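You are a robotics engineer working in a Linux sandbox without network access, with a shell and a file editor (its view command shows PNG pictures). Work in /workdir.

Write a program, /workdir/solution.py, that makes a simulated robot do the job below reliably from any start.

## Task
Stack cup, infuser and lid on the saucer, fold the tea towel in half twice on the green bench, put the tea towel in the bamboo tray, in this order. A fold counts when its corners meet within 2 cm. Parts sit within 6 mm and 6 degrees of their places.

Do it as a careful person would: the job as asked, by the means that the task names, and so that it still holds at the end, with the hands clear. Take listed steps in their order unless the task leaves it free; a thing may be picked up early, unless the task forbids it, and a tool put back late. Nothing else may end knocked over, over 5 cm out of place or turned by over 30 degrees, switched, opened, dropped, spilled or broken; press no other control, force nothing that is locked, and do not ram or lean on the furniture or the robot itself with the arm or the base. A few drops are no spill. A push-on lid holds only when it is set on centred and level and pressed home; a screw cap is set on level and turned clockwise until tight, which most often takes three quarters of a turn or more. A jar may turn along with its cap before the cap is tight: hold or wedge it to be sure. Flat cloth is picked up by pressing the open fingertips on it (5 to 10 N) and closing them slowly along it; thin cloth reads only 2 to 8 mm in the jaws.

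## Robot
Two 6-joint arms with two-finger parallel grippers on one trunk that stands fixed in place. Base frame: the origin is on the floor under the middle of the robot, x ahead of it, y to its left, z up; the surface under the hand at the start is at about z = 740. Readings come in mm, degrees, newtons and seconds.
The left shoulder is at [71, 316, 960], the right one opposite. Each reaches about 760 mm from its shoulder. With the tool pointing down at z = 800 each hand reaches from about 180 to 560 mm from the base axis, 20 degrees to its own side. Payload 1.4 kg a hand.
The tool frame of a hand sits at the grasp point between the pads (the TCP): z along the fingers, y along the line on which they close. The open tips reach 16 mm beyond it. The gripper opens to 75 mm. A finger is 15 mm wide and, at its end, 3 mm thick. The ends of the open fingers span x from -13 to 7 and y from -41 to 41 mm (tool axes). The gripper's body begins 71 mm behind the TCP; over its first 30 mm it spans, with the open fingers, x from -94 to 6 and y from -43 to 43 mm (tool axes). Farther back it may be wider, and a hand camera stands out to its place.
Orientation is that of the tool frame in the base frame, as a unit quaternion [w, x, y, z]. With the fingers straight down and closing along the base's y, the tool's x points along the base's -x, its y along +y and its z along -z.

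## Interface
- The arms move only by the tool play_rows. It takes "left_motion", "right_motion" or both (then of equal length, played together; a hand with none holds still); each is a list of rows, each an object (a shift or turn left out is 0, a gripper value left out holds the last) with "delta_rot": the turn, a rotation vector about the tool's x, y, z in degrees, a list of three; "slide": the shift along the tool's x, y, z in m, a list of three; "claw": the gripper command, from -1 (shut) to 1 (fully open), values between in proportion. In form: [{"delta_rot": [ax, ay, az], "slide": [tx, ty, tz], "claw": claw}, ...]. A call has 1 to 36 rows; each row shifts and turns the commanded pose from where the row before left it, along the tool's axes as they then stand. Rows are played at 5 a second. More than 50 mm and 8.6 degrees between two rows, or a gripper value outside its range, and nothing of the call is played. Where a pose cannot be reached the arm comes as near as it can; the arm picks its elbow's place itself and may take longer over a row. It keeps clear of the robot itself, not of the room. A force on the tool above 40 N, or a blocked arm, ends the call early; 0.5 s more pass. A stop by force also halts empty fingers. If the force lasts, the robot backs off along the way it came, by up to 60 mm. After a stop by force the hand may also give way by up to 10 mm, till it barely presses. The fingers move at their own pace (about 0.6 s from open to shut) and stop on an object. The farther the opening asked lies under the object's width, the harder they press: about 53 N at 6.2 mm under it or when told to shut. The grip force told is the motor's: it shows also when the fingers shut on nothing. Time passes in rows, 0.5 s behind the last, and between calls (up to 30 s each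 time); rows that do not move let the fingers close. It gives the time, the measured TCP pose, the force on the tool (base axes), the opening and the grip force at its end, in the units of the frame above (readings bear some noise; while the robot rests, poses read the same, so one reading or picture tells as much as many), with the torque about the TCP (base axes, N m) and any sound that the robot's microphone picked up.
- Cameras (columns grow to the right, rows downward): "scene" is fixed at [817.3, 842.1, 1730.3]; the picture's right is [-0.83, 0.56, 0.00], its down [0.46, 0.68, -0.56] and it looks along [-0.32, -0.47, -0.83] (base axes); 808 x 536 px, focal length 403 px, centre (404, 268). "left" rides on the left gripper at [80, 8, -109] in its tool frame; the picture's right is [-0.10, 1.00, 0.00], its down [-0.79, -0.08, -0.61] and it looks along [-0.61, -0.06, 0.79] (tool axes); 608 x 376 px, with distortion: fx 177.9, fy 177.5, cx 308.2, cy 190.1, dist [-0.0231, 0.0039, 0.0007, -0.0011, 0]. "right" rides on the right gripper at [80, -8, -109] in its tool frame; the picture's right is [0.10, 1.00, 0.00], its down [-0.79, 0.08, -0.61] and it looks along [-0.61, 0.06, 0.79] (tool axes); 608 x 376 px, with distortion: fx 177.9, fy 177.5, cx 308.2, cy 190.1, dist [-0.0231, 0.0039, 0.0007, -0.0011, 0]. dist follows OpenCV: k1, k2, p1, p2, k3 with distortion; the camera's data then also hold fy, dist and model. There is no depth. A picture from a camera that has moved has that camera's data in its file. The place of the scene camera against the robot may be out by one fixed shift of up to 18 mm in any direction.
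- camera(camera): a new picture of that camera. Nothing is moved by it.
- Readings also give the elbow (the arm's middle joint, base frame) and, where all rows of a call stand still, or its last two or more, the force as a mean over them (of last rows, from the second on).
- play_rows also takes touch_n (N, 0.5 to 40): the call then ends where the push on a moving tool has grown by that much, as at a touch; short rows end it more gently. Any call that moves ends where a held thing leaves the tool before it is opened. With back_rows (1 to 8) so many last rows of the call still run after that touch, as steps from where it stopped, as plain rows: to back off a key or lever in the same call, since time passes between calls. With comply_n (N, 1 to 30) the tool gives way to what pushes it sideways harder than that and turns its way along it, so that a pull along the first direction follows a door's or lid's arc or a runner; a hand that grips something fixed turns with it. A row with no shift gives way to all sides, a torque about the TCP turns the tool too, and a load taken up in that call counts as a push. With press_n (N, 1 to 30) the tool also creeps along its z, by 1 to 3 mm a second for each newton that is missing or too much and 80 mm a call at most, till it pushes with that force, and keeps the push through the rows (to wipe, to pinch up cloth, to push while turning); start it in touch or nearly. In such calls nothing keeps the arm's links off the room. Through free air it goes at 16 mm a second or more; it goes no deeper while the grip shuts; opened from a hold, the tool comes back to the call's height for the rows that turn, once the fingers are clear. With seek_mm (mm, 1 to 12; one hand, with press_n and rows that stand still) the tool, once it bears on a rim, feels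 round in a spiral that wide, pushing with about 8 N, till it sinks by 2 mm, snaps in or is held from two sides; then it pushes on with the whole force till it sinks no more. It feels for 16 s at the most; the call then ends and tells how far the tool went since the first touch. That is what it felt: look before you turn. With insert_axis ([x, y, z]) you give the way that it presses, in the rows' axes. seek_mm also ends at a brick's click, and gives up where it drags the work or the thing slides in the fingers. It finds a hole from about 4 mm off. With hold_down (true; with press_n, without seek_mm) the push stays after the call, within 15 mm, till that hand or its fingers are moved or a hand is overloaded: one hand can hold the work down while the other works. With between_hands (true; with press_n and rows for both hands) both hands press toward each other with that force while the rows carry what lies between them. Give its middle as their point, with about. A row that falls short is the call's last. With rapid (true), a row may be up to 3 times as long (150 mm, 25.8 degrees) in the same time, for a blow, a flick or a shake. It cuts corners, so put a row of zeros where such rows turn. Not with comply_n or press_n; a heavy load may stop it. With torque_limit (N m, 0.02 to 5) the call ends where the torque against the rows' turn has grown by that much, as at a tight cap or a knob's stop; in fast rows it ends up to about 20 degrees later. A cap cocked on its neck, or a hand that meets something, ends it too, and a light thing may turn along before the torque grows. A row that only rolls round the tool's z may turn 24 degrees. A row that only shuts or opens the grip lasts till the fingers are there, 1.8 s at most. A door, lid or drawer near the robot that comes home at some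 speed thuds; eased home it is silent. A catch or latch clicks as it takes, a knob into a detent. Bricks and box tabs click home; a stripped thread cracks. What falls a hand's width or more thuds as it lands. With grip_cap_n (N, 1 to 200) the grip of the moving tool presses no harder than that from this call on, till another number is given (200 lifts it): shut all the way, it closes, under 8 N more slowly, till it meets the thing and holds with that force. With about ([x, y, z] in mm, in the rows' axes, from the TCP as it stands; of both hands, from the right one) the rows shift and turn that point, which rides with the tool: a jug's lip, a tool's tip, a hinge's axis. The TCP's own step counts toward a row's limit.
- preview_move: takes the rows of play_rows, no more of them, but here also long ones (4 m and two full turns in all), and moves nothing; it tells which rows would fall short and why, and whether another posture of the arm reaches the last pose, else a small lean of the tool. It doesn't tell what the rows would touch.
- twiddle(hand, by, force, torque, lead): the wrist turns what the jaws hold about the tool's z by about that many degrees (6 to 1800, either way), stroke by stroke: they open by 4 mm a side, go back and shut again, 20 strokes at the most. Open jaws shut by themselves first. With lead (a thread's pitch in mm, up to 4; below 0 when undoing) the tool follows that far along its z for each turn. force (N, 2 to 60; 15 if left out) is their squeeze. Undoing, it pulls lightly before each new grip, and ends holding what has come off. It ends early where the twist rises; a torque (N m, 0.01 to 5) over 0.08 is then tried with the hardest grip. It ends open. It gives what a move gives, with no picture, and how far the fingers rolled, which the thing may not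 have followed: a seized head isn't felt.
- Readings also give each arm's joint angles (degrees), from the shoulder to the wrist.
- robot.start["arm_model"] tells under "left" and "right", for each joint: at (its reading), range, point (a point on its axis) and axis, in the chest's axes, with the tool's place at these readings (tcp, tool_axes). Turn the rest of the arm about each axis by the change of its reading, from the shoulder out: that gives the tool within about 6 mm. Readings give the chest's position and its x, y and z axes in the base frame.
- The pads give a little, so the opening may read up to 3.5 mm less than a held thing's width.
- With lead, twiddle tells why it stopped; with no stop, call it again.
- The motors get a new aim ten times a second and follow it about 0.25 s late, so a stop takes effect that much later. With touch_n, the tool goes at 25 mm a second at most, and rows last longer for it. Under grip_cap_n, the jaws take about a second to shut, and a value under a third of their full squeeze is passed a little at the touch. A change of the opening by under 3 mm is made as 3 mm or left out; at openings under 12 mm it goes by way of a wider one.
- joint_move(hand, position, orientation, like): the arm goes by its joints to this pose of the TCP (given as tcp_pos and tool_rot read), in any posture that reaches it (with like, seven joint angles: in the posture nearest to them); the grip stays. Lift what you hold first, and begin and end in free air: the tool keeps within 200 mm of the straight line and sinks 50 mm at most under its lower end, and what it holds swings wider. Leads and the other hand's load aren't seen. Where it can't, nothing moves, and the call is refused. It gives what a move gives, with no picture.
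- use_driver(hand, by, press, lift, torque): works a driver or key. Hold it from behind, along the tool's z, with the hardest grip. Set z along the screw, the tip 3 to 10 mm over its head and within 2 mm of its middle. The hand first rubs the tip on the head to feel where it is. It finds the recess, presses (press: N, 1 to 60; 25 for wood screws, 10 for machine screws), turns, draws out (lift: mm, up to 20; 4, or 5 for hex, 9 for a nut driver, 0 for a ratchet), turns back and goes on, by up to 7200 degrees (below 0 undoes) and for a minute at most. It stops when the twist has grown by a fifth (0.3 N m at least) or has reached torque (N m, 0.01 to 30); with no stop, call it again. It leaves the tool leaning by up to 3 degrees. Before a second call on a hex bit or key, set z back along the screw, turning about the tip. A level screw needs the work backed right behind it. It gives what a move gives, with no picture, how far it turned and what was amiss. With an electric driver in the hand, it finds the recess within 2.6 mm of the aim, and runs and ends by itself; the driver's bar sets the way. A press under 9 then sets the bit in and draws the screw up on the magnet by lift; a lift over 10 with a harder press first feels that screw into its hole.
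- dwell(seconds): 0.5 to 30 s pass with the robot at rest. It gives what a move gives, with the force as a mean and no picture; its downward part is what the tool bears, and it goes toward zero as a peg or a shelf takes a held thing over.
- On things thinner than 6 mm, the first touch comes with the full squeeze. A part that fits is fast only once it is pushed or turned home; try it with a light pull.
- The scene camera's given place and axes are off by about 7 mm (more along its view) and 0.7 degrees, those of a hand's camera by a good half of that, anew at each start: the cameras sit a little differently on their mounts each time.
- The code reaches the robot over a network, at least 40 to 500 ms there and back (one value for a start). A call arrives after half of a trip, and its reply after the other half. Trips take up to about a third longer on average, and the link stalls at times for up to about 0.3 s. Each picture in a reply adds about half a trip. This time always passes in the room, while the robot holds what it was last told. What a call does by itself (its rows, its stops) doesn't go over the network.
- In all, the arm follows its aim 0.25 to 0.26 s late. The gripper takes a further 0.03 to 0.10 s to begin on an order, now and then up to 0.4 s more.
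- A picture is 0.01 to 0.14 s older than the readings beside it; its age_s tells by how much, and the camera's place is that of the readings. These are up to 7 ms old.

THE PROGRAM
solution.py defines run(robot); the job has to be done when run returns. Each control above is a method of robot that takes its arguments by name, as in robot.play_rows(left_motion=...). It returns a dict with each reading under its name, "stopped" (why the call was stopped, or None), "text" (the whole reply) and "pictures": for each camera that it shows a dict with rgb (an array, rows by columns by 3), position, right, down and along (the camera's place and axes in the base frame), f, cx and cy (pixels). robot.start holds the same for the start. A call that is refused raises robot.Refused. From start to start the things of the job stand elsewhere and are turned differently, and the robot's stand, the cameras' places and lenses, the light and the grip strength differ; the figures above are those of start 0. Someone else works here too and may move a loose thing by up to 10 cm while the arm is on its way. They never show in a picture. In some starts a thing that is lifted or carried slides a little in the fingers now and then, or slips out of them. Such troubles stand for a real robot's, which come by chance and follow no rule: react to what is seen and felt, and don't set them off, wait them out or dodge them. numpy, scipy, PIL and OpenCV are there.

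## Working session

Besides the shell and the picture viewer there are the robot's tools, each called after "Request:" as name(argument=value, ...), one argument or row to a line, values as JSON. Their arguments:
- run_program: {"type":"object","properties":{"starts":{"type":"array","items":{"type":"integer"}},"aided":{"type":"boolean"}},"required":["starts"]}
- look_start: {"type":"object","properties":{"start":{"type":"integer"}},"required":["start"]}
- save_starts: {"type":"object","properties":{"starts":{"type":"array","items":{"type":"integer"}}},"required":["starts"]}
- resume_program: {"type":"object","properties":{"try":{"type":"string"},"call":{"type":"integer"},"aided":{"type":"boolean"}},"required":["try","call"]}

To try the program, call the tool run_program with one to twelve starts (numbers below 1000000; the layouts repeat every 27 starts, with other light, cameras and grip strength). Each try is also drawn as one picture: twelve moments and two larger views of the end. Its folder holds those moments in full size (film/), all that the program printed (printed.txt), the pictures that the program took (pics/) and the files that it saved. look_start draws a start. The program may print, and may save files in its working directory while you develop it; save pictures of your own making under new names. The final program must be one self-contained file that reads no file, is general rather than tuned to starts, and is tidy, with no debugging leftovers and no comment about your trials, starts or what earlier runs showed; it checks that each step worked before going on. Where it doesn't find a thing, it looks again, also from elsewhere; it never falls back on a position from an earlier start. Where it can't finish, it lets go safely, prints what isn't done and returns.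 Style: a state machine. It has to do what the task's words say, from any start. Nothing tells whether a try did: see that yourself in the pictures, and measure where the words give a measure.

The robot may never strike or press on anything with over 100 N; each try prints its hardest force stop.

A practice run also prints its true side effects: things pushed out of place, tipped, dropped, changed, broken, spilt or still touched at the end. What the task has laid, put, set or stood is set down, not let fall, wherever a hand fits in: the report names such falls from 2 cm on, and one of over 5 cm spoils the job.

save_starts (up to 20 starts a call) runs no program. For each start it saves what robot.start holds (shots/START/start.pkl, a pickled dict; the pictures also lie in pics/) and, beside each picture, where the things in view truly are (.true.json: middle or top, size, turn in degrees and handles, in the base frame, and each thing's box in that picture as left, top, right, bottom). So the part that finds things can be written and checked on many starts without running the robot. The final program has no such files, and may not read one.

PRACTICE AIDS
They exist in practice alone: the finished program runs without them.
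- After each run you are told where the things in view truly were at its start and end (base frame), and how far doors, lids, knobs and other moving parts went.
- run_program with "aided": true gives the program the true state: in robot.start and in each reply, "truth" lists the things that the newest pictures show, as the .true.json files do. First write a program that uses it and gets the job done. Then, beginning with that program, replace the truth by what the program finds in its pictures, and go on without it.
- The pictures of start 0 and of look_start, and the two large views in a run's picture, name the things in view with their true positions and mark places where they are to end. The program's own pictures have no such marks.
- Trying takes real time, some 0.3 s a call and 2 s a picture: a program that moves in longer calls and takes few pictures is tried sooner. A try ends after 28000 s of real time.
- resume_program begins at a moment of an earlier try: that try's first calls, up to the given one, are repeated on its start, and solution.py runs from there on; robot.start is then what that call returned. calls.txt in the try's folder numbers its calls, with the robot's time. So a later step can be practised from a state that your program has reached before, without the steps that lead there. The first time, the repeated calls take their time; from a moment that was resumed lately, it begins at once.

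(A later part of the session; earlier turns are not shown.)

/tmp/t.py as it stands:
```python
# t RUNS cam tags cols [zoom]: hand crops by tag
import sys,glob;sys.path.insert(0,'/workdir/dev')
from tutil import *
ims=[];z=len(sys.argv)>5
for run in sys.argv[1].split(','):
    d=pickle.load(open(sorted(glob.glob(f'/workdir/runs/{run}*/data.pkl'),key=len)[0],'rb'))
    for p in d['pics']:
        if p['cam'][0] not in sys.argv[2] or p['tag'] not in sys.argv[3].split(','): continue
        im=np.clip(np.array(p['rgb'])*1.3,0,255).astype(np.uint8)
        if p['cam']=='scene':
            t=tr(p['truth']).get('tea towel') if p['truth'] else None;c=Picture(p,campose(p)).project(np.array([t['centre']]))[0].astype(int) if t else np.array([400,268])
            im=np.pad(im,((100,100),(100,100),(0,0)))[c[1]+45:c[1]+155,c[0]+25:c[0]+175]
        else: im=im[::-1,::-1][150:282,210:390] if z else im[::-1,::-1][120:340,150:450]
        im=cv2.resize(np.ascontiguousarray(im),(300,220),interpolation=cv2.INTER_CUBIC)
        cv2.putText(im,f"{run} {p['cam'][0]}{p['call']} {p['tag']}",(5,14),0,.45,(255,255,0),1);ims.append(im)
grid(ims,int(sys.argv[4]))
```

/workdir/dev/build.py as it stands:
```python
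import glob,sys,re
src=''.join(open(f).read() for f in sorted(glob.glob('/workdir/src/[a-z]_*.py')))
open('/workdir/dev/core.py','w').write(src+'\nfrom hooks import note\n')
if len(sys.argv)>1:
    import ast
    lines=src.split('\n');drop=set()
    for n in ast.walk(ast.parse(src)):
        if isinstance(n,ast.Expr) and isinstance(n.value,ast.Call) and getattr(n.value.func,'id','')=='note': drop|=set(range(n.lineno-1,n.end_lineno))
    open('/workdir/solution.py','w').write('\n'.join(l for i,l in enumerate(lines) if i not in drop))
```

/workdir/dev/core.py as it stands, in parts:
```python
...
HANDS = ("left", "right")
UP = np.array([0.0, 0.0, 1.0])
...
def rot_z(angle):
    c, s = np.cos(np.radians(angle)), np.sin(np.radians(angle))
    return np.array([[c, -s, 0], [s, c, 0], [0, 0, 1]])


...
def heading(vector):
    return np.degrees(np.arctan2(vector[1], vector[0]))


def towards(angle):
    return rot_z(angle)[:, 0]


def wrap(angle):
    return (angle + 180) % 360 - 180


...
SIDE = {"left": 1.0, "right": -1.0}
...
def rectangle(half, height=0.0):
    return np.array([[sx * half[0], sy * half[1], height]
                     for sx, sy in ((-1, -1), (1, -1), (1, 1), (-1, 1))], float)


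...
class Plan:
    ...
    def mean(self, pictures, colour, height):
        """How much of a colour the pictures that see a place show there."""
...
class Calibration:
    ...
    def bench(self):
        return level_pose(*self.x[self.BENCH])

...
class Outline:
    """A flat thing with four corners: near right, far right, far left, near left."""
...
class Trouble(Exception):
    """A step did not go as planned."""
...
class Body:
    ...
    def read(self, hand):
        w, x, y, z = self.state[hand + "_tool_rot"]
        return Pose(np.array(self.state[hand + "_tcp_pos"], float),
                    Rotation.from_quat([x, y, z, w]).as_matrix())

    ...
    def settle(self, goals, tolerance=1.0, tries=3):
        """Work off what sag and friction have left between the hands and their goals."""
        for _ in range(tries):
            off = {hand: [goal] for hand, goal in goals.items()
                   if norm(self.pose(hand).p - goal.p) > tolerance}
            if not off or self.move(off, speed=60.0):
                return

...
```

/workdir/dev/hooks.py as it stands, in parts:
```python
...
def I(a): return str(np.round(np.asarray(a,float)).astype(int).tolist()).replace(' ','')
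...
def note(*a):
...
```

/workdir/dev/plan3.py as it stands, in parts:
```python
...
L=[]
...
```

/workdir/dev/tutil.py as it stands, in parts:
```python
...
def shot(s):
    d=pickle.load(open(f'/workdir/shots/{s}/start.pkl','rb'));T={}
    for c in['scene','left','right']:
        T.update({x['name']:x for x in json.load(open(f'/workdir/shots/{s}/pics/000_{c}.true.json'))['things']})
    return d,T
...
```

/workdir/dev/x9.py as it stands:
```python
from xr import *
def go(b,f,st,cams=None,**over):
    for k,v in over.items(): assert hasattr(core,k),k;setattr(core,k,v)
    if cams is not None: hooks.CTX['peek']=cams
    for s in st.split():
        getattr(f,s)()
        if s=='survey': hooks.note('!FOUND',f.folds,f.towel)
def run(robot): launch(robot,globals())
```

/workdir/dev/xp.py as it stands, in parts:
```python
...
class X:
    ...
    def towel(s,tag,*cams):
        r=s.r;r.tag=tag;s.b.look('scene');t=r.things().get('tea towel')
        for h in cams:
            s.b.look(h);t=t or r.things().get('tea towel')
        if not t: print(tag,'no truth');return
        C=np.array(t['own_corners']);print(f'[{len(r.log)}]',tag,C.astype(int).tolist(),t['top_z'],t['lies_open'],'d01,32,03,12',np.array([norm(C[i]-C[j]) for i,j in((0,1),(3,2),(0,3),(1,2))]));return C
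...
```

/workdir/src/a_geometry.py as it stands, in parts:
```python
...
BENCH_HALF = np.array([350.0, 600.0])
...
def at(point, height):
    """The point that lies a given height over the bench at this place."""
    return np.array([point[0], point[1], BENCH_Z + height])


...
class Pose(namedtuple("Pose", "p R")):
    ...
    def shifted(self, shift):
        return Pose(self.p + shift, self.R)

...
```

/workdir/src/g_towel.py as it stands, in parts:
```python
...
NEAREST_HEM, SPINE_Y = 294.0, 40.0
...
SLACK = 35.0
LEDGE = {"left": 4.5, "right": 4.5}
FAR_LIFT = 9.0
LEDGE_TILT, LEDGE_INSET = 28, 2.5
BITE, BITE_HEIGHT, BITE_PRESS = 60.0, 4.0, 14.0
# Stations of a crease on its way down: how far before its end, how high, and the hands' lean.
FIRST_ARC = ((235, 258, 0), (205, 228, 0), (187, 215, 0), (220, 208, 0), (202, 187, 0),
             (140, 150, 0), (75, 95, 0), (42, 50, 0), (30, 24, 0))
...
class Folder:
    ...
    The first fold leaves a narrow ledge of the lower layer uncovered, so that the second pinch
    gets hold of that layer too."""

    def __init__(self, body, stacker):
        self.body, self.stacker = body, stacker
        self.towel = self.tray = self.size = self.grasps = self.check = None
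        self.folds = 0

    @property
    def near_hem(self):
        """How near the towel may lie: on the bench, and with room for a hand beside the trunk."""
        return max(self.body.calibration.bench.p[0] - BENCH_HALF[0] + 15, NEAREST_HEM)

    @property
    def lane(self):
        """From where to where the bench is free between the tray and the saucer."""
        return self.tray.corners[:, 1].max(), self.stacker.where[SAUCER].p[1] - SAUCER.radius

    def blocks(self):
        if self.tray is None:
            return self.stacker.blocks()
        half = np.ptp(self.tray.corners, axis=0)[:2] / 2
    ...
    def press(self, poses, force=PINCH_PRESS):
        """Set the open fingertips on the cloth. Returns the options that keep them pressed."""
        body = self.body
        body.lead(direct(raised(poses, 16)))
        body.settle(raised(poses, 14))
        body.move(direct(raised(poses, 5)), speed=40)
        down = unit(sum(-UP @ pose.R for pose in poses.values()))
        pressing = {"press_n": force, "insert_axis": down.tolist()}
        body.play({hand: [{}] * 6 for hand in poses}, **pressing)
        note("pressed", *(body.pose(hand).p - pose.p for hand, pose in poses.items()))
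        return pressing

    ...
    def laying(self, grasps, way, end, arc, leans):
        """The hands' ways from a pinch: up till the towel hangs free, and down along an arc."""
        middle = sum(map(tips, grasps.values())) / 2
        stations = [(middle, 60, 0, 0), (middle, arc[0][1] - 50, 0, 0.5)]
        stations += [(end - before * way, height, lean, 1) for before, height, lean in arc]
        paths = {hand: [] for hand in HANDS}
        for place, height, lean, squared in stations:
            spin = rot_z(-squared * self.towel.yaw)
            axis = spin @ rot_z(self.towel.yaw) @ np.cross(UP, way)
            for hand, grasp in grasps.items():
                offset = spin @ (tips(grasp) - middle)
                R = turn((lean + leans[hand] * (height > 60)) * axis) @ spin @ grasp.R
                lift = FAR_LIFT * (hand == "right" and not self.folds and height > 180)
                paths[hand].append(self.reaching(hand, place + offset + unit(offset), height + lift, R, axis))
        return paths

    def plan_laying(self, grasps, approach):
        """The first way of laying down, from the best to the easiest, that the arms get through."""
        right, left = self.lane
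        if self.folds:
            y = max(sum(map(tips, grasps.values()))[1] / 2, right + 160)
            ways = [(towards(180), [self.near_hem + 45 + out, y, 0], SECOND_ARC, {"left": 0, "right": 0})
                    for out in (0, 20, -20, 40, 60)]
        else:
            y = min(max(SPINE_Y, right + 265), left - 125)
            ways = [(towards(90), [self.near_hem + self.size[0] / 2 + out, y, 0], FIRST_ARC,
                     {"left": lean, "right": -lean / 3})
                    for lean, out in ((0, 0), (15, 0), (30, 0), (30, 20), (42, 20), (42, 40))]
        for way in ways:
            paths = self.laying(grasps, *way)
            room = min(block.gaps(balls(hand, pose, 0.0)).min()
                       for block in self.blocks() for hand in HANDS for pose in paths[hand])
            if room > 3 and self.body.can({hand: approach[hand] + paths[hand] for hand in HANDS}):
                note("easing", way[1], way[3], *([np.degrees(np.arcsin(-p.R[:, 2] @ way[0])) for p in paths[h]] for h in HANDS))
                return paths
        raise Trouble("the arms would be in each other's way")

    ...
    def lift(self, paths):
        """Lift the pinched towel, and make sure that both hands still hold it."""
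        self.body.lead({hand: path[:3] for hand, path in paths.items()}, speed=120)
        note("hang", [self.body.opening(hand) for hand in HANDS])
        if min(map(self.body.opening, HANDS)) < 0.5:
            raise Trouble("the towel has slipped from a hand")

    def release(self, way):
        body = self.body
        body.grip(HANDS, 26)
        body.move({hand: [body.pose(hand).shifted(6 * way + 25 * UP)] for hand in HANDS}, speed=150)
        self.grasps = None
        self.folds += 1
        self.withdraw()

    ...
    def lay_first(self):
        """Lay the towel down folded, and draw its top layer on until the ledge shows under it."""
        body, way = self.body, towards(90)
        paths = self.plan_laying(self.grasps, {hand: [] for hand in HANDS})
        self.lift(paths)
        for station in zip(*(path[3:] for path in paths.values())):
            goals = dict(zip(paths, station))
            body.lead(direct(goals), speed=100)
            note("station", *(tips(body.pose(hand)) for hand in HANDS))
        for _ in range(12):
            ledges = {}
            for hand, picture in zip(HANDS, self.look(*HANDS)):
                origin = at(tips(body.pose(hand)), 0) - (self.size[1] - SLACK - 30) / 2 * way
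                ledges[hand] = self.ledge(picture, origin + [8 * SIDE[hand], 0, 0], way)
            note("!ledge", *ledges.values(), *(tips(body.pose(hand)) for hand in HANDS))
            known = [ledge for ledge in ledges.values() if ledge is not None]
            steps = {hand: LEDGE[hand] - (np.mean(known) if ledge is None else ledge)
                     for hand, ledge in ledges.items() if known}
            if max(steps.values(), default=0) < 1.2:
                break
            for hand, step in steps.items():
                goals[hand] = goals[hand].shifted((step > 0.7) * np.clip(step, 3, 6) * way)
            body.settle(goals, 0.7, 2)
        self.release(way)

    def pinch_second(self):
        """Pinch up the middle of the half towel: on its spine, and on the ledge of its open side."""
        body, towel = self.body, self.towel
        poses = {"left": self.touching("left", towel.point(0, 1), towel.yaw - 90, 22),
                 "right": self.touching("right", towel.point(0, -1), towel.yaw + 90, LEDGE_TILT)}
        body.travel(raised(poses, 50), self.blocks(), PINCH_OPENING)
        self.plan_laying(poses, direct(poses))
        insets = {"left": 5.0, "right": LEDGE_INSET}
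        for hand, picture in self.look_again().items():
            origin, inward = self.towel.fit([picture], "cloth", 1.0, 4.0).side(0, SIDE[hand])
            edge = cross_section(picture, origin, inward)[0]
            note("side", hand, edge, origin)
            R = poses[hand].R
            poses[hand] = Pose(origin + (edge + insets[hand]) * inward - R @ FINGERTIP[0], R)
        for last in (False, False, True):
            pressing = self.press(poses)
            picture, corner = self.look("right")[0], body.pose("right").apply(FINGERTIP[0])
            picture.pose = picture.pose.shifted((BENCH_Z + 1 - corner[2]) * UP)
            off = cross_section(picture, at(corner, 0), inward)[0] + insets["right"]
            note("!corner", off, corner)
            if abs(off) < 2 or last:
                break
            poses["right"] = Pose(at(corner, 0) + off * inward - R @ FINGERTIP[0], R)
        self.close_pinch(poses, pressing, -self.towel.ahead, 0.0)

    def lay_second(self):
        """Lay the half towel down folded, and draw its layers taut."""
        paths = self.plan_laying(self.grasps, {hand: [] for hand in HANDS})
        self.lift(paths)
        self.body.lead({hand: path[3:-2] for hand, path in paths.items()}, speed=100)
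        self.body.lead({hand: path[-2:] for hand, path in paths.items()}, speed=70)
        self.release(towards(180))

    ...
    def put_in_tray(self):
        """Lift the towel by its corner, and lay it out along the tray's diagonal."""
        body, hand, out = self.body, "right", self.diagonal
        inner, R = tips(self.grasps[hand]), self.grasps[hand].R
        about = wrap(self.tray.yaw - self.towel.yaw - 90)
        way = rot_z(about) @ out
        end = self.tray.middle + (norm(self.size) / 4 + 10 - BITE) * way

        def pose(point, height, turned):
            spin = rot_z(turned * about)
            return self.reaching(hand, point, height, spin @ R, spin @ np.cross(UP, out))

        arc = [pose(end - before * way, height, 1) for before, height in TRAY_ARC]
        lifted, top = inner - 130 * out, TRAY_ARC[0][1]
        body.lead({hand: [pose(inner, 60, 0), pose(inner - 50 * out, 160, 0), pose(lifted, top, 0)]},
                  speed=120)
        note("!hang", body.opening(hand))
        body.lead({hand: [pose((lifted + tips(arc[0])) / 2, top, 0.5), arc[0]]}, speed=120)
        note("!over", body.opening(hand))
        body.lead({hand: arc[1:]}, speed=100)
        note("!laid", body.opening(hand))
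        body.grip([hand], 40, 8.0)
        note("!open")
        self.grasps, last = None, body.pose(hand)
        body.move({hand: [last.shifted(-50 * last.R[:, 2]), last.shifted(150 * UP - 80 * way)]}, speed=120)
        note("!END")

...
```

```bash
cd /workdir; cat dev/plan3.py; cat solution.py; python3 - <<'E'
import sys;sys.path.insert(0,'dev')
from tutil import *
for s in range(27):
    T=shot(s)[1];g=T['green bench']['top'];print(s,g[:2],'saucer',[round(a-b) for a,b in zip(T['saucer']['centre'][:2],g)],'towel',T['tea towel']['centre'][:2],round(T['tea towel'].get('yaw',0)))
E
```

```text
import sys;sys.path.insert(0,'/workdir/dev')
from tutil import *
import core
from hooks import I
L=[]
core.note=lambda *a:L.append(a)
def plan(s,body,real=False):
    d,T=shot(s);b=np.array(T['green bench']['top'],float)
    keep=body.calibration;body.calibration=Calibration(b[:2]);st=Stacker(body);f=Folder(body,st)
    p=true_foot(T,'saucer')
    for part in STACK: st.where[part]=upright(at(p,part.seat))
    st.handle=90
    C=np.array(T['tea towel']['own_corners'],float);C[:,2]=740;f.towel=Outline(C);f.tray=Outline(rectangle([150,112.5])+b+[-150,-370,0]);f.size=np.array([314,456.])
    sh=f.shift_needed();f.towel=Outline(C+sh);o=f'{s} b{I(b[:2])} sh{I(sh[:2])}'
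    try:
      for k in (0,1):
        f.folds=k;L.clear();t=f.towel
        if k==0:
            share=1-70/314;P={h:f.touching(h,t.point(a*share,-35/456),t.yaw,tl) for h,a,tl in zip(HANDS,(-1,1),(25,32))}
            H={h:f.reaching(h,tips(q)+[0,45*SIDE[h],0],85,q.R,towards(0)) for h,q in P.items()}
        else: P={"left":f.touching("left",t.point(0,1),t.yaw-90,22),"right":f.touching("right",t.point(0,-1),t.yaw+90,28)};H=raised(P,50)
        o+=f" | skew {I([l[2:] for l in L if l[0]=='skew'])} room {min(room_for(h,P[h],48,f.blocks()) for h in HANDS):.0f} mut {room_between(*P.values()):.0f}"
        ap={h:swing(h,body.pose(h),H[h],6,6)+[P[h]] for h in HANDS} if real else direct(P)
        if real and not body.can(ap): o+=' PINCH-NO '+body.robot.preview_move(**{h+'_motion':[row(a,c) for a,c in zip(q,q[1:])] for h,q in body.reads(ap).items()})['text'][:150]
        paths=f.plan_laying(P,ap);e=L[-1];o+=f" end{I(e[1][:2])} {e[2]['left']} L{I(e[3][2::2])} R{I(e[4][2::2])} mut {min(room_between(a,c) for a,c in zip(*paths.values())):.0f}"
        e=sum(tips(paths[h][-1]) for h in HANDS)/2
        f.towel=Outline(rectangle([156,112])+at(e+[0,-22-88,0]+np.array([0,20,0]),0)) if k==0 else Outline(rectangle([78,113])+at(e+[70,0,0],0))
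      f.folds=2;L.clear();out=f.diagonal;R=f.touching('right',f.towel.corners[1],heading(out)+90,0).R;inner=f.towel.corners[1]-48*out
      o+=f" | bite {I(L[-1][2:])} {[int(body.reaches('right',f.bite_pose(inner,out,R,w))) for w in (64,6)]} room {room_for('right',f.bite_pose(inner,out,R,64),64,f.blocks()):.0f}"
      way=rot_z(-90)@out;end=f.tray.middle+(norm(f.size)/4-50)*way
      A=[f.reaching('right',end-s_*way,h,rot_z(-90)@R,np.cross(UP,way)) for s_,h in TRAY_ARC];o+=f" tray {I([np.degrees(np.arccos(-a.R[2,2])) for a in A][::2])} room {min(room_for('right',a,10,[]) for a in A):.0f}"
    except Trouble as e: o+=f' TROUBLE {e}'
    body.calibration=keep;print(o)
def run(robot):
    b=Body(robot);b.travel({h:Pose(np.array([330,-30+220.*SIDE[h],970]),pointing_down(-10*SIDE[h])) for h in HANDS},[],48)
    for s in eval(open('/workdir/dev/queue.txt').read()): plan(s,b,True)
if __name__=='__main__':
    body=Body.__new__(Body);body.calibration=None;body.can=lambda P:min(room_between(a,c) for a,c in zip(*P.values()))>-20
    for s in (map(int,sys.argv[1].split(',')) if len(sys.argv)>1 else range(27)): plan(s,body)
import sys;sys.path.insert(0,'/workdir/dev')
from x9 import run
0 [595.0, 50.0] saucer [-118, 348] towel [421.0, 46.0] 0
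1 [495.0, -50.0] saucer [-123, 459] towel [337.0, -52.0] 0
2 [545.0, 50.0] saucer [-91, 340] towel [424.0, 60.0] 0
3 [545.0, 0.0] saucer [-70, 334] towel [471.0, 16.0] 0
4 [545.0, -200.0] saucer [-107, 334] towel [385.0, -203.0] 0
5 [595.0, 50.0] saucer [-122, 365] towel [427.0, 63.0] 0
6 [545.0, -50.0] saucer [-212, 460] towel [429.0, -55.0] 0
7 [545.0, 50.0] saucer [-104, 318] towel [452.0, 55.0] 0
8 [545.0, -50.0] saucer [-59, 306] towel [397.0, -30.0] 0
9 [495.0, 0.0] saucer [-92, 325] towel [351.0, 26.0] 0
10 [595.0, 0.0] saucer [-116, 338] towel [443.0, 15.0] 0
11 [495.0, -50.0] saucer [-132, 345] towel [336.0, -20.0] 0
12 [545.0, -100.0] saucer [-254, 384] towel [390.0, -107.0] 0
13 [595.0, -50.0] saucer [-240, 485] towel [490.0, -48.0] 0
14 [595.0, 0.0] saucer [-141, 385] towel [417.0, 13.0] 0
15 [495.0, -50.0] saucer [-121, 348] towel [341.0, -21.0] 0
16 [595.0, 0.0] saucer [-79, 313] towel [507.0, -9.0] 0
17 [545.0, 0.0] saucer [-85, 343] towel [378.0, -3.0] 0
18 [545.0, -100.0] saucer [-62, 315] towel [397.0, -108.0] 0
19 [545.0, -50.0] saucer [-145, 492] towel [376.0, -59.0] 0
20 [495.0, -50.0] saucer [-136, 315] towel [378.0, -42.0] 0
21 [595.0, -100.0] saucer [-102, 341] towel [460.0, -95.0] 0
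22 [545.0, 0.0] saucer [-163, 490] towel [459.0, 31.0] 0
23 [645.0, -150.0] saucer [-88, 324] towel [510.0, -145.0] 0
24 [595.0, -100.0] saucer [-126, 338] towel [445.0, -90.0] 0
25 [545.0, -50.0] saucer [-88, 322] towel [387.0, -21.0] 0
26 [495.0, -100.0] saucer [-129, 441] towel [336.0, -110.0] 0
```

```bash
cd /workdir; python3 - <<'E'
p='src/g_towel.py';s=open(p).read()
s=s.replace('FAR_LIFT = 9.0\n','FAR_LIFT = 0.0\nFIRST_WAYS = ((-18, 0, 0),)\nROUNDS = 12\n')
s=s.replace('''            spin = rot_z(-squared * self.towel.yaw)
            axis = spin @ rot_z(self.towel.yaw) @ np.cross(UP, way)
''','''            spin = rot_z(squared * (heading(way) - 90 * (1 + self.folds) - self.towel.yaw))
''')
s=s.replace('''        middle = sum(map(tips, grasps.values())) / 2
        stations = [(middle, 60''','''        middle, axis = sum(map(tips, grasps.values())) / 2, np.cross(UP, way)
        stations = [(middle, 60''')
s=s.replace("spin = rot_z(squared * (heading(way) - 90 * (1 + self.folds) - self.towel.yaw))","spin = rot_z(squared * wrap(heading(way) - 90 * (1 + self.folds) - self.towel.yaw))")
s=s.replace('''            ways = [(towards(90), [self.near_hem + self.size[0] / 2 + out, y, 0], FIRST_ARC,
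                     {"left": lean, "right": -lean / 3})
                    for lean, out in ((0, 0), (15, 0), (30, 0), (30, 20), (42, 20), (42, 40))]''','''            ways = [(towards(90 + yaw), [self.near_hem + self.size[0] / 2 + out, y, 0], FIRST_ARC,
                     {"left": lean, "right": 0}) for yaw, lean, out in FIRST_WAYS]''')
s=s.replace('''                return paths
        raise Trouble("the arms would''','''                return way[0], paths
        raise Trouble("the arms would''')
s=s.replace('''        body, way = self.body, towards(90)
        paths = self.plan_laying(self.grasps, {hand: [] for hand in HANDS})
        self.lift(paths)
''','''        body = self.body
        way, paths = self.plan_laying(self.grasps, {hand: [] for hand in HANDS})
        self.lift(paths)
''')
s=s.replace('''        paths = self.plan_laying(self.grasps, {hand: [] for hand in HANDS})
        self.lift(paths)
        self.body.lead''','''        way, paths = self.plan_laying(self.grasps, {hand: [] for hand in HANDS})
        self.lift(paths)
        self.body.lead''').replace("self.release(towards(180))","self.release(way)")
s=s.replace("origin + [8 * SIDE[hand], 0, 0], way)","origin + 8 * SIDE[hand] * np.cross(way, UP), way)")
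s=s.replace('for _ in range(12):\n            ledges','for _ in range(ROUNDS):\n            ledges')
s=s.replace('note("station"','note("!station"').replace('note("hang", [self.body','note("!hang", [self.body')
open(p,'w').write(s)
p='dev/hooks.py';s=open(p).read()
s=s.replace('''    elif n(C[0]-C[3])<120: s=f'HALF {I(C[0]-C[3])} {I(C[1]-C[2])} at {I(C[[3,2],:2])}\'''','''    elif n(C[0]-C[3])<120:
        e=C[2]-C[3]+C[1]-C[0];a=np.arctan2(e[1],e[0]);R=np.array([[np.cos(a),-np.sin(a),0],[np.sin(a),np.cos(a),0],[0,0,1]])
        s=f'HALF {I((C[0]-C[3])@R)} {I((C[1]-C[2])@R)} yaw {np.degrees(a):.1f} at {I(C[[3,2]])}\'''')
open(p,'w').write(s)
E
python3 dev/build.py; cat > /tmp/n.sh <<'E'
cd /workdir; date; for d in $(ls -d runs/* | tail -${1:-1}); do echo $d; head -1 $d/printed.txt | cut -c1-250; grep -E "hang|station|ledge|easing|FOUND|corner|PINCHED|BITTEN|open|END" $d/notes.txt | cut -c1-190; done
E
echo "dict(run='123_start17',call=59,at=62,do='go',st='lay_first',ROUNDS=1)" > dev/queue.txt
```

```text
(no output)
```

Request:
resume_program(
  try="123_start17",
  call=59,
  aided=true,
)

```text
start 17: the program ran to its end; ended at 81 s after 28 calls; force stops 0; side effects: none; picture: runs/126_start17/film.png
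truly, at the start (base frame, mm): saucer middle [460.0, 343.0, 748.0], turned -80.0 degrees; infuser cup middle [242.0, 377.0, 776.0], turned 62.0 degrees; steel infuser middle [599.0, 383.0, 769.0], turned 141.0 degrees; cup lid middle [731.0, 358.0, 755.0], turned 56.0 degrees; tea towel middle [378.0, -3.0, 741.0], its own corners [[230.0, -234.0, 741.0], [540.0, -228.0, 741.0], [529.0, 230.0, 741.0], [215.0, 221.0, 743.0]], 99% lying open; green bench top [545.0, 0.0, 740.0], turned -90.0 degrees; linen tray top [395.0, -370.0, 745.0], turned -90.0 degrees; bamboo tray middle [395.0, -370.0, 755.0], turned -90.0 degrees
truly, at the end (base frame, mm): saucer middle [460.0, 343.0, 748.0], turned -80.0 degrees; infuser cup middle [242.0, 377.0, 776.0], turned 62.0 degrees; steel infuser middle [599.0, 383.0, 769.0], turned 141.0 degrees; cup lid middle [731.0, 358.0, 755.0], turned 56.0 degrees; tea towel middle [414.0, -63.0, 741.0], its own corners [[232.0, -123.0, 743.0], [533.0, -214.0, 743.0], [534.0, -215.0, 741.0], [232.0, -122.0, 741.0]], 51% lying open; green bench top [545.0, 0.0, 740.0], turned -90.0 degrees; linen tray top [395.0, -370.0, 745.0], turned -90.0 degrees; bamboo tray middle [395.0, -370.0, 755.0], turned -90.0 degrees
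VARIANT dict(run='123_start17',call=59,at=62,do='go',st='lay_first',ROUNDS=1)
```

```bash
sh /tmp/n.sh
```

```text
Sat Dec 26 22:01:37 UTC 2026
runs/126_start17
VARIANT dict(run='123_start17',call=59,at=62,do='go',st='lay_first',ROUNDS=1)
[60 54] easing [452.6,40.0,0.0] {'left': 0, 'right': 0} [-8.1,-4.1,3.6,-0.0,-0.0,-0.0,-0.0,-0.0,-0.0,-0.0,-0.0] [-10.2,-15.4,-0.0,-0.0,-0.0,-0.0,-0.0,-0.0,-0.0,-0.0,-0.0]
[61 58] !hang [2.4,1.8] || HALF [0,-3,35] [-1,-7,33] yaw -15.1 at [[228,-136,763],[531,-216,756]] top 1008.0
[63 60] !station [266.9,-118.3,967.4] [505.4,-193.9,966.8] || HALF [-2,9,29] [-5,-7,23] yaw -17.5 at [[229,-124,741],[532,-211,741]] top 981.0
[65 61] !station [275.6,-99.8,954.1] [514.1,-176.3,955.7] || HALF [0,25,14] [-3,21,13] yaw -17.3 at [[234,-123,741],[537,-215,741]] top 967.0
[67 63] !station [264.7,-131.7,950.2] [505.7,-207.1,946.1] || HALF [0,8,11] [-4,-1,1] yaw -17.3 at [[230,-124,741],[533,-213,741]] top 963.0
[69 64] !station [269.6,-114.0,924.8] [510.0,-190.4,928.6] || HALF [0,-3,0] [-2,-4,0] yaw -17.2 at [[234,-124,741],[536,-217,741]] top 940.0
[71 66] !station [289.6,-54.3,890.5] [531.2,-131.2,889.6] || HALF [-1,-3,2] [-3,-4,1] yaw -17.3 at [[234,-124,741],[536,-217,741]] top 903.0
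[73 68] !station [310.9,5.2,836.3] [554.0,-68.7,836.3] || HALF [-1,-1,2] [-2,-4,1] yaw -18.0 at [[236,-122,741],[536,-218,741]] top 848.0
[75 70] !station [318.7,38.5,791.8] [560.3,-39.6,790.2] || HALF [-1,-1,2] [-2,-3,1] yaw -17.5 at [[235,-123,741],[536,-217,741]] top 803.0
[77 72] !station [322.4,48.9,764.6] [564.6,-27.4,762.9] || HALF [-1,-1,2] [-2,-3,1] yaw -17.5 at [[235,-123,741],[536,-217,741]] top 775.0
[80 72] !ledge 1.04 1.38 [323.4,48.4,764.5] [564.4,-27.2,762.2] || HALF [-1,-1,2] [-2,-3,1] yaw -17.5 at [[235,-123,741],[536,-217,741]] top 775.0
```

```bash
cd /workdir
sed -i 's/note("!station"/note("station"/; s/note("!hang", \[self.body/note("hang", [self.body/; s/^FAR_LIFT = 0.0/FAR_LIFT = 5.0/' src/g_towel.py; python3 dev/build.py
echo "dict(run='123_start17',call=59,at=62,do='go',st='lay_first survey pinch_second lay_second survey')" > dev/queue.txt
```

```text
(no output)
```

Request:
resume_program(
  try="123_start17",
  call=59,
  aided=true,
)

```text
start 17: the program ran to its end; ended at 145 s after 90 calls; force stops 0; side effects: none; picture: runs/127_start17/film.png
truly, at the start (base frame, mm): saucer middle [460.0, 343.0, 748.0], turned -80.0 degrees; infuser cup middle [242.0, 377.0, 776.0], turned 62.0 degrees; steel infuser middle [599.0, 383.0, 769.0], turned 141.0 degrees; cup lid middle [731.0, 358.0, 755.0], turned 56.0 degrees; tea towel middle [378.0, -3.0, 741.0], its own corners [[230.0, -234.0, 741.0], [540.0, -228.0, 741.0], [529.0, 230.0, 741.0], [215.0, 221.0, 743.0]], 99% lying open; green bench top [545.0, 0.0, 740.0], turned -90.0 degrees; linen tray top [395.0, -370.0, 745.0], turned -90.0 degrees; bamboo tray middle [395.0, -370.0, 755.0], turned -90.0 degrees
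truly, at the end (base frame, mm): saucer middle [460.0, 343.0, 748.0], turned -80.0 degrees; infuser cup middle [242.0, 377.0, 776.0], turned 62.0 degrees; steel infuser middle [599.0, 383.0, 769.0], turned 141.0 degrees; cup lid middle [731.0, 358.0, 755.0], turned 56.0 degrees; tea towel middle [408.0, -53.0, 746.0], its own corners [[478.0, -151.0, 741.0], [488.0, -156.0, 746.0], [484.0, -166.0, 743.0], [485.0, -164.0, 742.0]], 26% lying open; green bench top [545.0, 0.0, 740.0], turned -90.0 degrees; linen tray top [395.0, -370.0, 745.0], turned -90.0 degrees; bamboo tray middle [395.0, -370.0, 755.0], turned -90.0 degrees
VARIANT dict(run='123_start17',call=59,at=62,do='go',st='lay_first survey pinch_second lay_second survey')
[111 97] !FOUND 1 [421,-54] yaw -15.5 d[320,320] w[227,225] || HALF [-2,11,1] [-3,7,2] yaw -15.7 at [[240,-122,741],[545,-206,741]] top 754.0
[135 124] PINCHED [2.4,1.8] [-5.7,-5.0]
[148 143] !FOUND 2 [413,-58] yaw 0.1 d[158,155] w[218,217] || GAP 16.3 [[-6,8,-2],[4,3,3],[0,-7,0],[1,-5,-1]] at [487,-160,743] top 763.0
```

```bash
sh /tmp/n.sh | grep -v station
```

```text
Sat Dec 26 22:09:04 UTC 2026
runs/127_start17
VARIANT dict(run='123_start17',call=59,at=62,do='go',st='lay_first survey pinch_second lay_second survey')
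[60 54] easing [452.6,40.0,0.0] {'left': 0, 'right': 0} [-8.1,-4.1,3.6,-0.0,-0.0,-0.0,-0.0,-0.0,-0.0,-0.0,-0.0] [-10.2,-18.7,-0.0,-0.0,-0.0,-0.0,-0.0,-0.0,-0.0,-0.0,-0.0]
[61 58] hang [2.4,1.8]
[71 69] !ledge -0.07 -1.40 [323.7,49.0,764.3] [564.7,-27.1,762.9] || HALF [-6,-3,2] [-7,-15,0] yaw -16.9 at [[241,-122,741],[544,-208,741]] top 775.0
[76 72] !ledge 1.00 1.53 [324.7,53.7,763.9] [566.4,-19.6,764.4] || HALF [-5,-1,2] [-5,-7,1] yaw -16.3 at [[241,-122,741],[544,-208,741]] top 776.0
[81 75] !ledge 0.68 2.38 [325.2,57.0,764.4] [566.7,-16.6,764.8] || HALF [-4,1,1] [-5,-5,1] yaw -16.2 at [[241,-122,741],[544,-207,741]] top 776.0
[86 78] !ledge 1.26 2.71 [326.4,60.9,763.6] [567.4,-14.6,764.1] || HALF [-5,5,1] [-5,-3,1] yaw -16.4 at [[241,-122,741],[544,-207,741]] top 776.0
[91 81] !ledge 4.65 2.62 [327.7,64.1,764.7] [568.1,-13.1,761.1] || HALF [-5,8,1] [-6,0,2] yaw -16.6 at [[241,-121,741],[544,-207,741]] top 776.0
[96 84] !ledge 6.32 3.09 [327.8,63.6,764.5] [568.9,-9.7,763.5] || HALF [-4,10,1] [-4,4,2] yaw -16.4 at [[241,-121,741],[544,-207,741]] top 776.0
[101 87] !ledge 6.95 5.39 [327.9,63.5,764.5] [570.9,-6.0,765.4] || HALF [-3,12,1] [-3,6,2] yaw -16.3 at [[241,-121,741],[544,-207,741]] top 777.0
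[111 97] !FOUND 1 [421,-54] yaw -15.5 d[320,320] w[227,225] || HALF [-2,11,1] [-3,7,2] yaw -15.7 at [[240,-122,741],[545,-206,741]] top 754.0
[115 102] easing [339.0,-54.0,0.0] {'left': 0, 'right': 0} [-5.7,-2.9,11.1,3.7,14.8,29.4,36.6,36.6,36.6] [7.2,3.6,3.5,3.5,14.1,27.9,34.6,34.6,34.6]
[124 110] !corner -3.53 [389.9,-161.1,741.2] || HALF [-2,11,1] [-3,7,2] yaw -15.7 at [[240,-122,741],[545,-206,741]] top 754.0
[130 116] !corner 1.06 [389.8,-164.9,740.1] || HALF [-2,11,1] [-3,7,2] yaw -15.7 at [[240,-122,741],[545,-206,741]] top 755.0
[135 124] PINCHED [2.4,1.8] [-5.7,-5.0] 33.91 [426,-55] yaw -14.9 d[300,279] w[207,225] || HALF [-2,10,1] [5,12,2] yaw -15.6 at [[259,-123,741],[531,-200,741]] top 764.0
[136 124] easing [339.0,-55.8,0.0] {'left': 0, 'right': 0} [-5.7,-2.9,11.1,3.7,14.8,29.4,36.5,36.5,36.5] [7.2,3.7,3.6,3.6,14.1,28.0,34.6,34.6,34.6]
[137 128] hang [2.4,1.5]
[148 143] !FOUND 2 [413,-58] yaw 0.1 d[158,155] w[218,217] || GAP 16.3 [[-6,8,-2],[4,3,3],[0,-7,0],[1,-5,-1]] at [487,-160,743] top 763.0
```

```bash
cd /workdir; grep -h "aim" runs/123*/notes.txt runs/106*/notes.txt; grep -E "side|pressed" runs/127*/notes.txt; python3 /tmp/t.py 127_start17 rl side,corner,pressed,PINCHED,easing,skew 4
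```

```text
[49 36] aim [333.0,-23.5,740.0] [579.2,-18.9,740.0] [12.7,18.1]
[39 29] aim [335.3,-62.6,740.0] [581.6,-79.9,740.0] [14.7,16.6]
[131 129] aim [333.9,-24.8,740.0] [580.4,-18.5,740.0] [13.1,18.1]
[133 127] aim [336.0,-63.9,740.0] [580.6,-79.8,740.0] [14.9,16.8]
[118 102] side left -4.78 [449.7,53.3,740.0]
[118 102] side right -3.69 [389.9,-160.9,740.0]
[123 110] pressed [-0.3,-0.2,1.6] [0.6,1.0,0.6]
[129 116] pressed [0.3,-0.5,1.4] [0.9,-0.3,-0.1]
```

View /tmp/a.png

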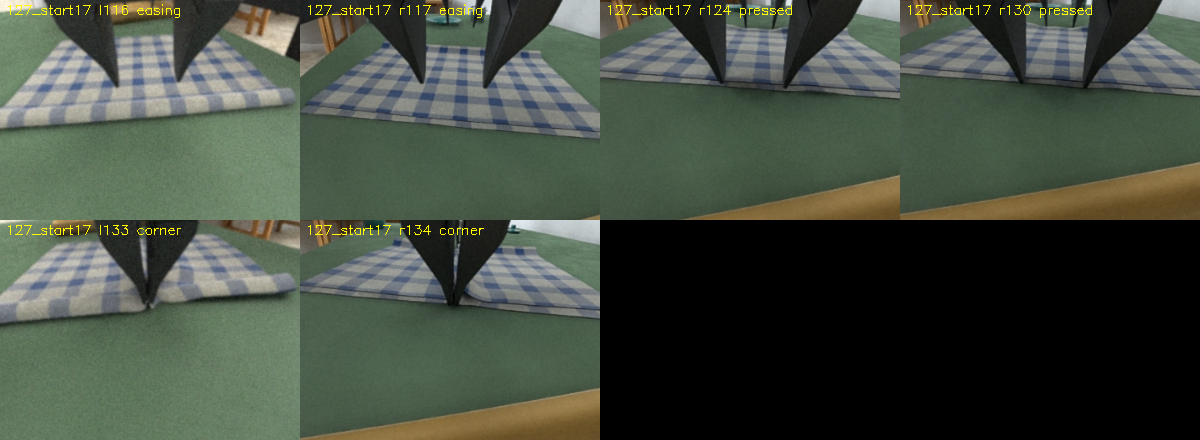

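```bash
cd /workdir; python3 - <<'E'
p='src/g_towel.py';s=open(p).read()
s=s.replace('FAR_LIFT = 0.0\n','').replace('FAR_LIFT = 5.0\n','')
s=s.replace('''                lift = FAR_LIFT * (hand == "right" and not self.folds and height > 180)
''','').replace("height + lift, R, axis))","height, R, axis))")
s=s.replace('FIRST_WAYS = ((-18, 0, 0),)','FIRST_WAYS = ((-15, 0), (-21, 0), (-27, 0), (-27, 12), (-33, 12), (-33, 25))')
s=s.replace('LEDGE = {"left": 4.5, "right": 4.5}','LEDGE = 3.4').replace('LEDGE_TILT, LEDGE_INSET = 28, 2.5','LEDGE_TILT, LEDGE_INSET = 28, 0.7')
s=s.replace('(187, 215, 0), (220, 208, 0), (202, 187, 0),','(187, 218, 0), (218, 213, 0), (201, 189, 0),')
s=s.replace('''            y = min(max(SPINE_Y, right + 265), left - 125)
            ways = [(towards(90 + yaw), [self.near_hem + self.size[0] / 2 + out, y, 0], FIRST_ARC,
                     {"left": lean, "right": 0}) for yaw, lean, out in FIRST_WAYS]''','''            ways = []
            for yaw, lean in FIRST_WAYS:
                x, y = (rectangle(self.size / 2) @ rot_z(yaw).T)[:, :2].max(0)
                end = [max(NEAREST_HEM + self.size[0] / 2, self.bench_edge + 10 + x),
                       min(max(SPINE_Y, right + 25 + y), left - 125), 0]
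                ways.append((towards(90 + yaw), end, FIRST_ARC, {"left": lean, "right": 0}))''')
s=s.replace('''    @property
    def near_hem(self):''','''    @property
    def bench_edge(self):
        return self.body.calibration.bench.p[0] - BENCH_HALF[0]

    @property
    def near_hem(self):''').replace("return max(self.body.calibration.bench.p[0] - BENCH_HALF[0] + 15, NEAREST_HEM)","return max(self.bench_edge + 15, NEAREST_HEM)")
s=s.replace('''            known = [ledge for ledge in ledges.values() if ledge is not None]
            steps = {hand: LEDGE[hand] - (np.mean(known) if ledge is None else ledge)
                     for hand, ledge in ledges.items() if known}
            if max(steps.values(), default=0) < 1.2:
                break
            for hand, step in steps.items():
                goals[hand] = goals[hand].shifted((step > 0.7) * np.clip(step, 3, 6) * way)
            body.settle(goals, 0.7, 2)''','''            known = [ledge for ledge in ledges.values() if ledge is not None]
            if not known or np.mean(known) > LEDGE:
                break
            for hand, ledge in ledges.items():
                if ledge is None or ledge < LEDGE:
                    goals[hand] = goals[hand].shifted(3 * way)
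            body.settle(goals, 0.7, 2)''')
s=s.replace('''insets = {"left": 5.0, "right": LEDGE_INSET}''','''insets = {"left": 5.0, "right": LEDGE_INSET - 4}''').replace('''[0] + insets["right"]''','''[0] + LEDGE_INSET''').replace("if abs(off) < 2 or last:","if abs(off) < 1.5 or last:")
s=s.replace('note("!corner"','note("corner"').replace('note("!hang", body','note("hang", body').replace('note("!over"','note("over"').replace('note("!laid"','note("laid"')
open(p,'w').write(s)
p='dev/plan3.py';s=open(p).read()
s=s.replace("paths=f.plan_laying(P,ap);e=L[-1];o+=f\" end{I(e[1][:2])}","way,paths=f.plan_laying(P,ap);e=L[-1];o+=f\" {heading(way):.0f} end{I(e[1][:2])}")
s=s.replace("Outline(rectangle([156,112])+at(e+[0,-22-88,0]+np.array([0,20,0]),0))","Outline(rectangle([156,112])@rot_z(heading(way)-90).T+at(e-67*way,0))")
s=s.replace("-48*out","-60*out").replace("for w in (64,6)","for w in (74,6)").replace("/4-50)","/4-50)")
open(p,'w').write(s)
E
grep -n "def rectangle" -A4 src/a_geometry.py; python3 dev/build.py; time python3 dev/plan3.py
```

```text
0 b[595,50] sh[36,0] | skew [[0,0],[2,0]] room 14 mut 1 69 end[483,87] 0 L[0,0,0,0,0] R[0,0,0,0,-7] mut -9 | skew [[0,0],[0,0]] room 28 mut 125 180 end[339,-4] 0 L[7,15,37,37] R[4,14,35,35] mut 127 | bite [0,0] [1, 1] room 67 tray [36,16,0,0] room 138
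1 b[495,-50] sh[121,0] | skew [[0,0],[0,0]] room 15 mut 20 69 end[451,40] 0 L[0,0,0,0,0] R[0,0,0,0,0] mut -17 | skew [[0,0],[0,0]] room 32 mut 125 180 end[339,-51] 0 L[11,15,37,37] R[4,14,35,35] mut 127 | bite [0,0] [1, 1] room 121 tray [20,4,0,0] room 40
2 b[545,50] sh[34,-10] | skew [[0,0],[2,0]] room 15 mut -6 69 end[451,87] 0 L[0,0,0,0,0] R[0,0,0,0,0] mut -7 | skew [[0,0],[0,0]] room 28 mut 125 180 end[339,-4] 0 L[7,15,37,37] R[4,14,35,35] mut 127 | bite [0,0] [1, 1] room 67 tray [24,8,0,0] room 89
3 b[545,0] sh[0,0] | skew [[0,0],[0,0]] room 29 mut -10 69 end[451,40] 0 L[0,0,0,0,0] R[0,0,0,0,0] mut -17 | skew [[0,0],[0,0]] room 28 mut 125 180 end[339,-51] 0 L[11,15,37,37] R[4,14,35,35] mut 127 | bite [0,0] [1, 1] room 71 tray [24,8,0,0] room 89
4 b[545,-200] sh[73,31] | skew [[6,0],[0,0]] room 7 mut 20 63 end[451,-53] 12 L[10,10,10,10,0] R[0,0,0,0,0] mut -12 | skew [[0,0],[0,0]] room 42 mut 125 180 end[339,-140] 0 L[18,15,37,37] R[4,14,35,28] mut 127 | bite [0,0] [1, 1] room 180 tray [48,28,0,0] room 133
5 b[595,50] sh[30,-14] | skew [[0,0],[4,0]] room 17 mut -14 TROUBLE the arms would be in each other's way
6 b[545,-50] sh[28,0] | skew [[0,0],[0,0]] room 15 mut 20 69 end[451,40] 0 L[0,0,0,0,0] R[0,0,0,0,0] mut -19 | skew [[0,0],[0,0]] room 32 mut 125 180 end[339,-51] 0 L[11,15,37,37] R[4,14,35,35] mut 127 | bite [0,0] [1, 1] room 120 tray [28,8,0,0] room 89
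7 b[545,50] sh[0,0] | skew [[0,0],[4,0]] room 13 mut -14 TROUBLE the arms would be in each other's way
8 b[545,-50] sh[60,-26] | skew [[0,0],[0,0]] room 14 mut 22 69 end[451,40] 0 L[0,0,0,0,0] R[0,0,0,0,0] mut -17 | skew [[0,0],[0,0]] room 25 mut 125 180 end[339,-51] 0 L[11,15,37,37] R[4,14,35,35] mut 127 | bite [0,0] [1, 1] room 120 tray [28,8,0,0] room 89
9 b[495,0] sh[107,-9] | skew [[0,0],[0,0]] room 15 mut 6 69 end[451,40] 0 L[0,0,0,0,0] R[0,0,0,0,0] mut -17 | skew [[0,0],[0,0]] room 28 mut 125 180 end[339,-51] 0 L[11,15,37,37] R[4,14,35,35] mut 127 | bite [0,0] [1, 1] room 72 tray [20,0,0,0] room 40
10 b[595,0] sh[0,0] | skew [[0,0],[0,0]] room 2 mut 10 69 end[483,40] 0 L[4,0,0,0,0] R[0,0,0,0,-3] mut -12 | skew [[0,0],[0,0]] room 28 mut 125 180 end[339,-51] 0 L[11,15,37,37] R[4,14,35,35] mut 127 | bite [0,0] [1, 1] room 71 tray [36,16,0,0] room 138
11 b[495,-50] sh[122,0] | skew [[0,0],[0,0]] room 15 mut 12 69 end[451,40] 0 L[0,0,0,0,0] R[0,0,0,0,0] mut -17 | skew [[0,0],[0,0]] room 32 mut 125 180 end[339,-51] 0 L[11,15,37,37] R[4,14,35,35] mut 127 | bite [0,0] [1, 1] room 121 tray [20,4,0,0] room 40
12 b[545,-100] sh[68,17] | skew [[0,0],[0,0]] room 15 mut 21 63 end[451,40] 12 L[11,11,11,11,0] R[0,0,0,0,0] mut 5 | skew [[0,0],[0,0]] room 78 mut 125 180 end[339,-46] 0 L[7,15,37,37] R[4,14,35,35] mut 127 | bite [0,0] [1, 1] room 173 tray [32,12,0,0] room 89
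13 b[595,-50] sh[-50,0] | skew [[0,0],[0,0]] room 2 mut 15 63 end[498,40] 0 L[0,0,0,0,0] R[0,0,0,0,-3] mut -18 | skew [[0,0],[0,0]] room 40 mut 125 180 end[339,-46] 0 L[7,15,37,37] R[4,14,35,35] mut 127 | bite [0,0] [1, 1] room 124 tray [40,20,0,0] room 138
14 b[595,0] sh[41,0] | skew [[0,0],[0,0]] room 15 mut 8 69 end[483,40] 0 L[4,0,0,0,0] R[0,0,0,0,-3] mut -12 | skew [[0,0],[0,0]] room 28 mut 125 180 end[339,-51] 0 L[11,15,37,37] R[4,14,35,35] mut 127 | bite [0,0] [1, 1] room 71 tray [36,16,0,0] room 138
15 b[495,-50] sh[116,0] | skew [[0,0],[0,0]] room 17 mut 11 69 end[451,40] 0 L[0,0,0,0,0] R[0,0,0,0,0] mut -17 | skew [[0,0],[0,0]] room 32 mut 125 180 end[339,-51] 0 L[11,15,37,37] R[4,14,35,35] mut 127 | bite [0,0] [1, 1] room 121 tray [20,4,0,0] room 40
16 b[595,0] sh[-65,0] | skew [[0,0],[0,0]] room -0 mut 19 69 end[483,40] 0 L[4,0,0,0,0] R[0,0,0,0,-3] mut -12 | skew [[0,0],[0,0]] room 28 mut 125 180 end[339,-51] 0 L[11,15,37,37] R[4,14,35,35] mut 127 | bite [0,0] [1, 1] room 71 tray [36,16,0,0] room 138
17 b[545,0] sh[80,0] | skew [[0,0],[0,0]] room 16 mut 7 69 end[451,40] 0 L[0,0,0,0,0] R[0,0,0,0,0] mut -17 | skew [[0,0],[0,0]] room 28 mut 125 180 end[339,-51] 0 L[11,15,37,37] R[4,14,35,35] mut 127 | bite [0,0] [1, 1] room 71 tray [24,8,0,0] room 89
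18 b[545,-100] sh[60,14] | skew [[0,0],[0,0]] room 16 mut 15 63 end[451,28] 12 L[11,11,11,11,0] R[0,0,0,0,0] mut -1 | skew [[0,0],[0,0]] room 10 mut 125 180 end[339,-59] 0 L[11,15,37,37] R[4,14,35,31] mut 127 | bite [0,0] [1, 1] room 161 tray [32,12,0,0] room 89
19 b[545,-50] sh[82,0] | skew [[0,0],[0,0]] room 15 mut 21 69 end[451,40] 0 L[0,0,0,0,0] R[0,0,0,0,0] mut -17 | skew [[0,0],[0,0]] room 32 mut 125 180 end[339,-51] 0 L[11,15,37,37] R[4,14,35,35] mut 127 | bite [0,0] [1, 1] room 120 tray [28,8,0,0] room 89
20 b[495,-50] sh[80,-4] | skew [[0,0],[0,0]] room 14 mut 20 69 end[451,40] 0 L[0,0,0,0,0] R[0,0,0,0,0] mut -17 | skew [[0,0],[0,0]] room 32 mut 125 180 end[339,-51] 0 L[11,15,37,37] R[4,14,35,35] mut 127 | bite [0,0] [1, 1] room 121 tray [20,4,0,0] room 40
21 b[595,-100] sh[0,0] | skew [[0,0],[0,0]] room 17 mut 22 63 end[498,40] 12 L[11,11,11,11,0] R[0,0,0,0,-3] mut 5 | skew [[0,0],[0,0]] room 44 mut 125 180 end[339,-46] 0 L[7,15,37,37] R[4,14,35,35] mut 127 | bite [0,0] [1, 1] room 173 tray [44,24,0,0] room 138
22 b[545,0] sh[0,0] | skew [[0,0],[0,0]] room 20 mut 32 69 end[451,40] 0 L[0,0,0,0,0] R[0,0,0,0,0] mut -17 | skew [[0,0],[0,0]] room 28 mut 125 180 end[339,-51] 0 L[11,15,37,37] R[4,14,35,35] mut 127 | bite [0,0] [1, 1] room 71 tray [24,8,0,0] room 89
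23 b[645,-150] sh[-52,16] | skew [[0,0],[0,0]] room 15 mut 17 63 end[548,-13] 12 L[18,11,11,11,0] R[0,0,0,-3,-7] mut -6 TROUBLE the towel is out of the left hand's reach
24 b[595,-100] sh[0,0] | skew [[0,0],[0,0]] room 2 mut 30 63 end[498,40] 12 L[11,11,11,11,0] R[0,0,0,0,-3] mut 9 | skew [[0,0],[0,0]] room 61 mut 125 180 end[339,-46] 0 L[7,15,37,37] R[4,14,35,35] mut 127 | bite [0,0] [1, 1] room 173 tray [44,24,0,0] room 138
25 b[545,-50] sh[70,-14] | skew [[0,0],[0,0]] room 16 mut 15 69 end[451,40] 0 L[0,0,0,0,0] R[0,0,0,0,0] mut -17 | skew [[0,0],[0,0]] room 32 mut 125 180 end[339,-51] 0 L[11,15,37,37] R[4,14,35,35] mut 127 | bite [0,0] [1, 1] room 120 tray [28,8,0,0] room 89
26 b[495,-100] sh[122,20] | skew [[0,0],[0,0]] room 15 mut 27 63 end[451,40] 12 L[11,11,11,11,0] R[0,0,0,0,0] mut 7 | skew [[0,0],[0,0]] room 78 mut 125 180 end[339,-46] 0 L[7,15,37,37] R[4,14,35,35] mut 127 | bite [0,0] [1, 1] room 174 tray [24,4,0,0] room 40
real	0m5.550s
user	0m5.652s
sys	0m0.066s
```

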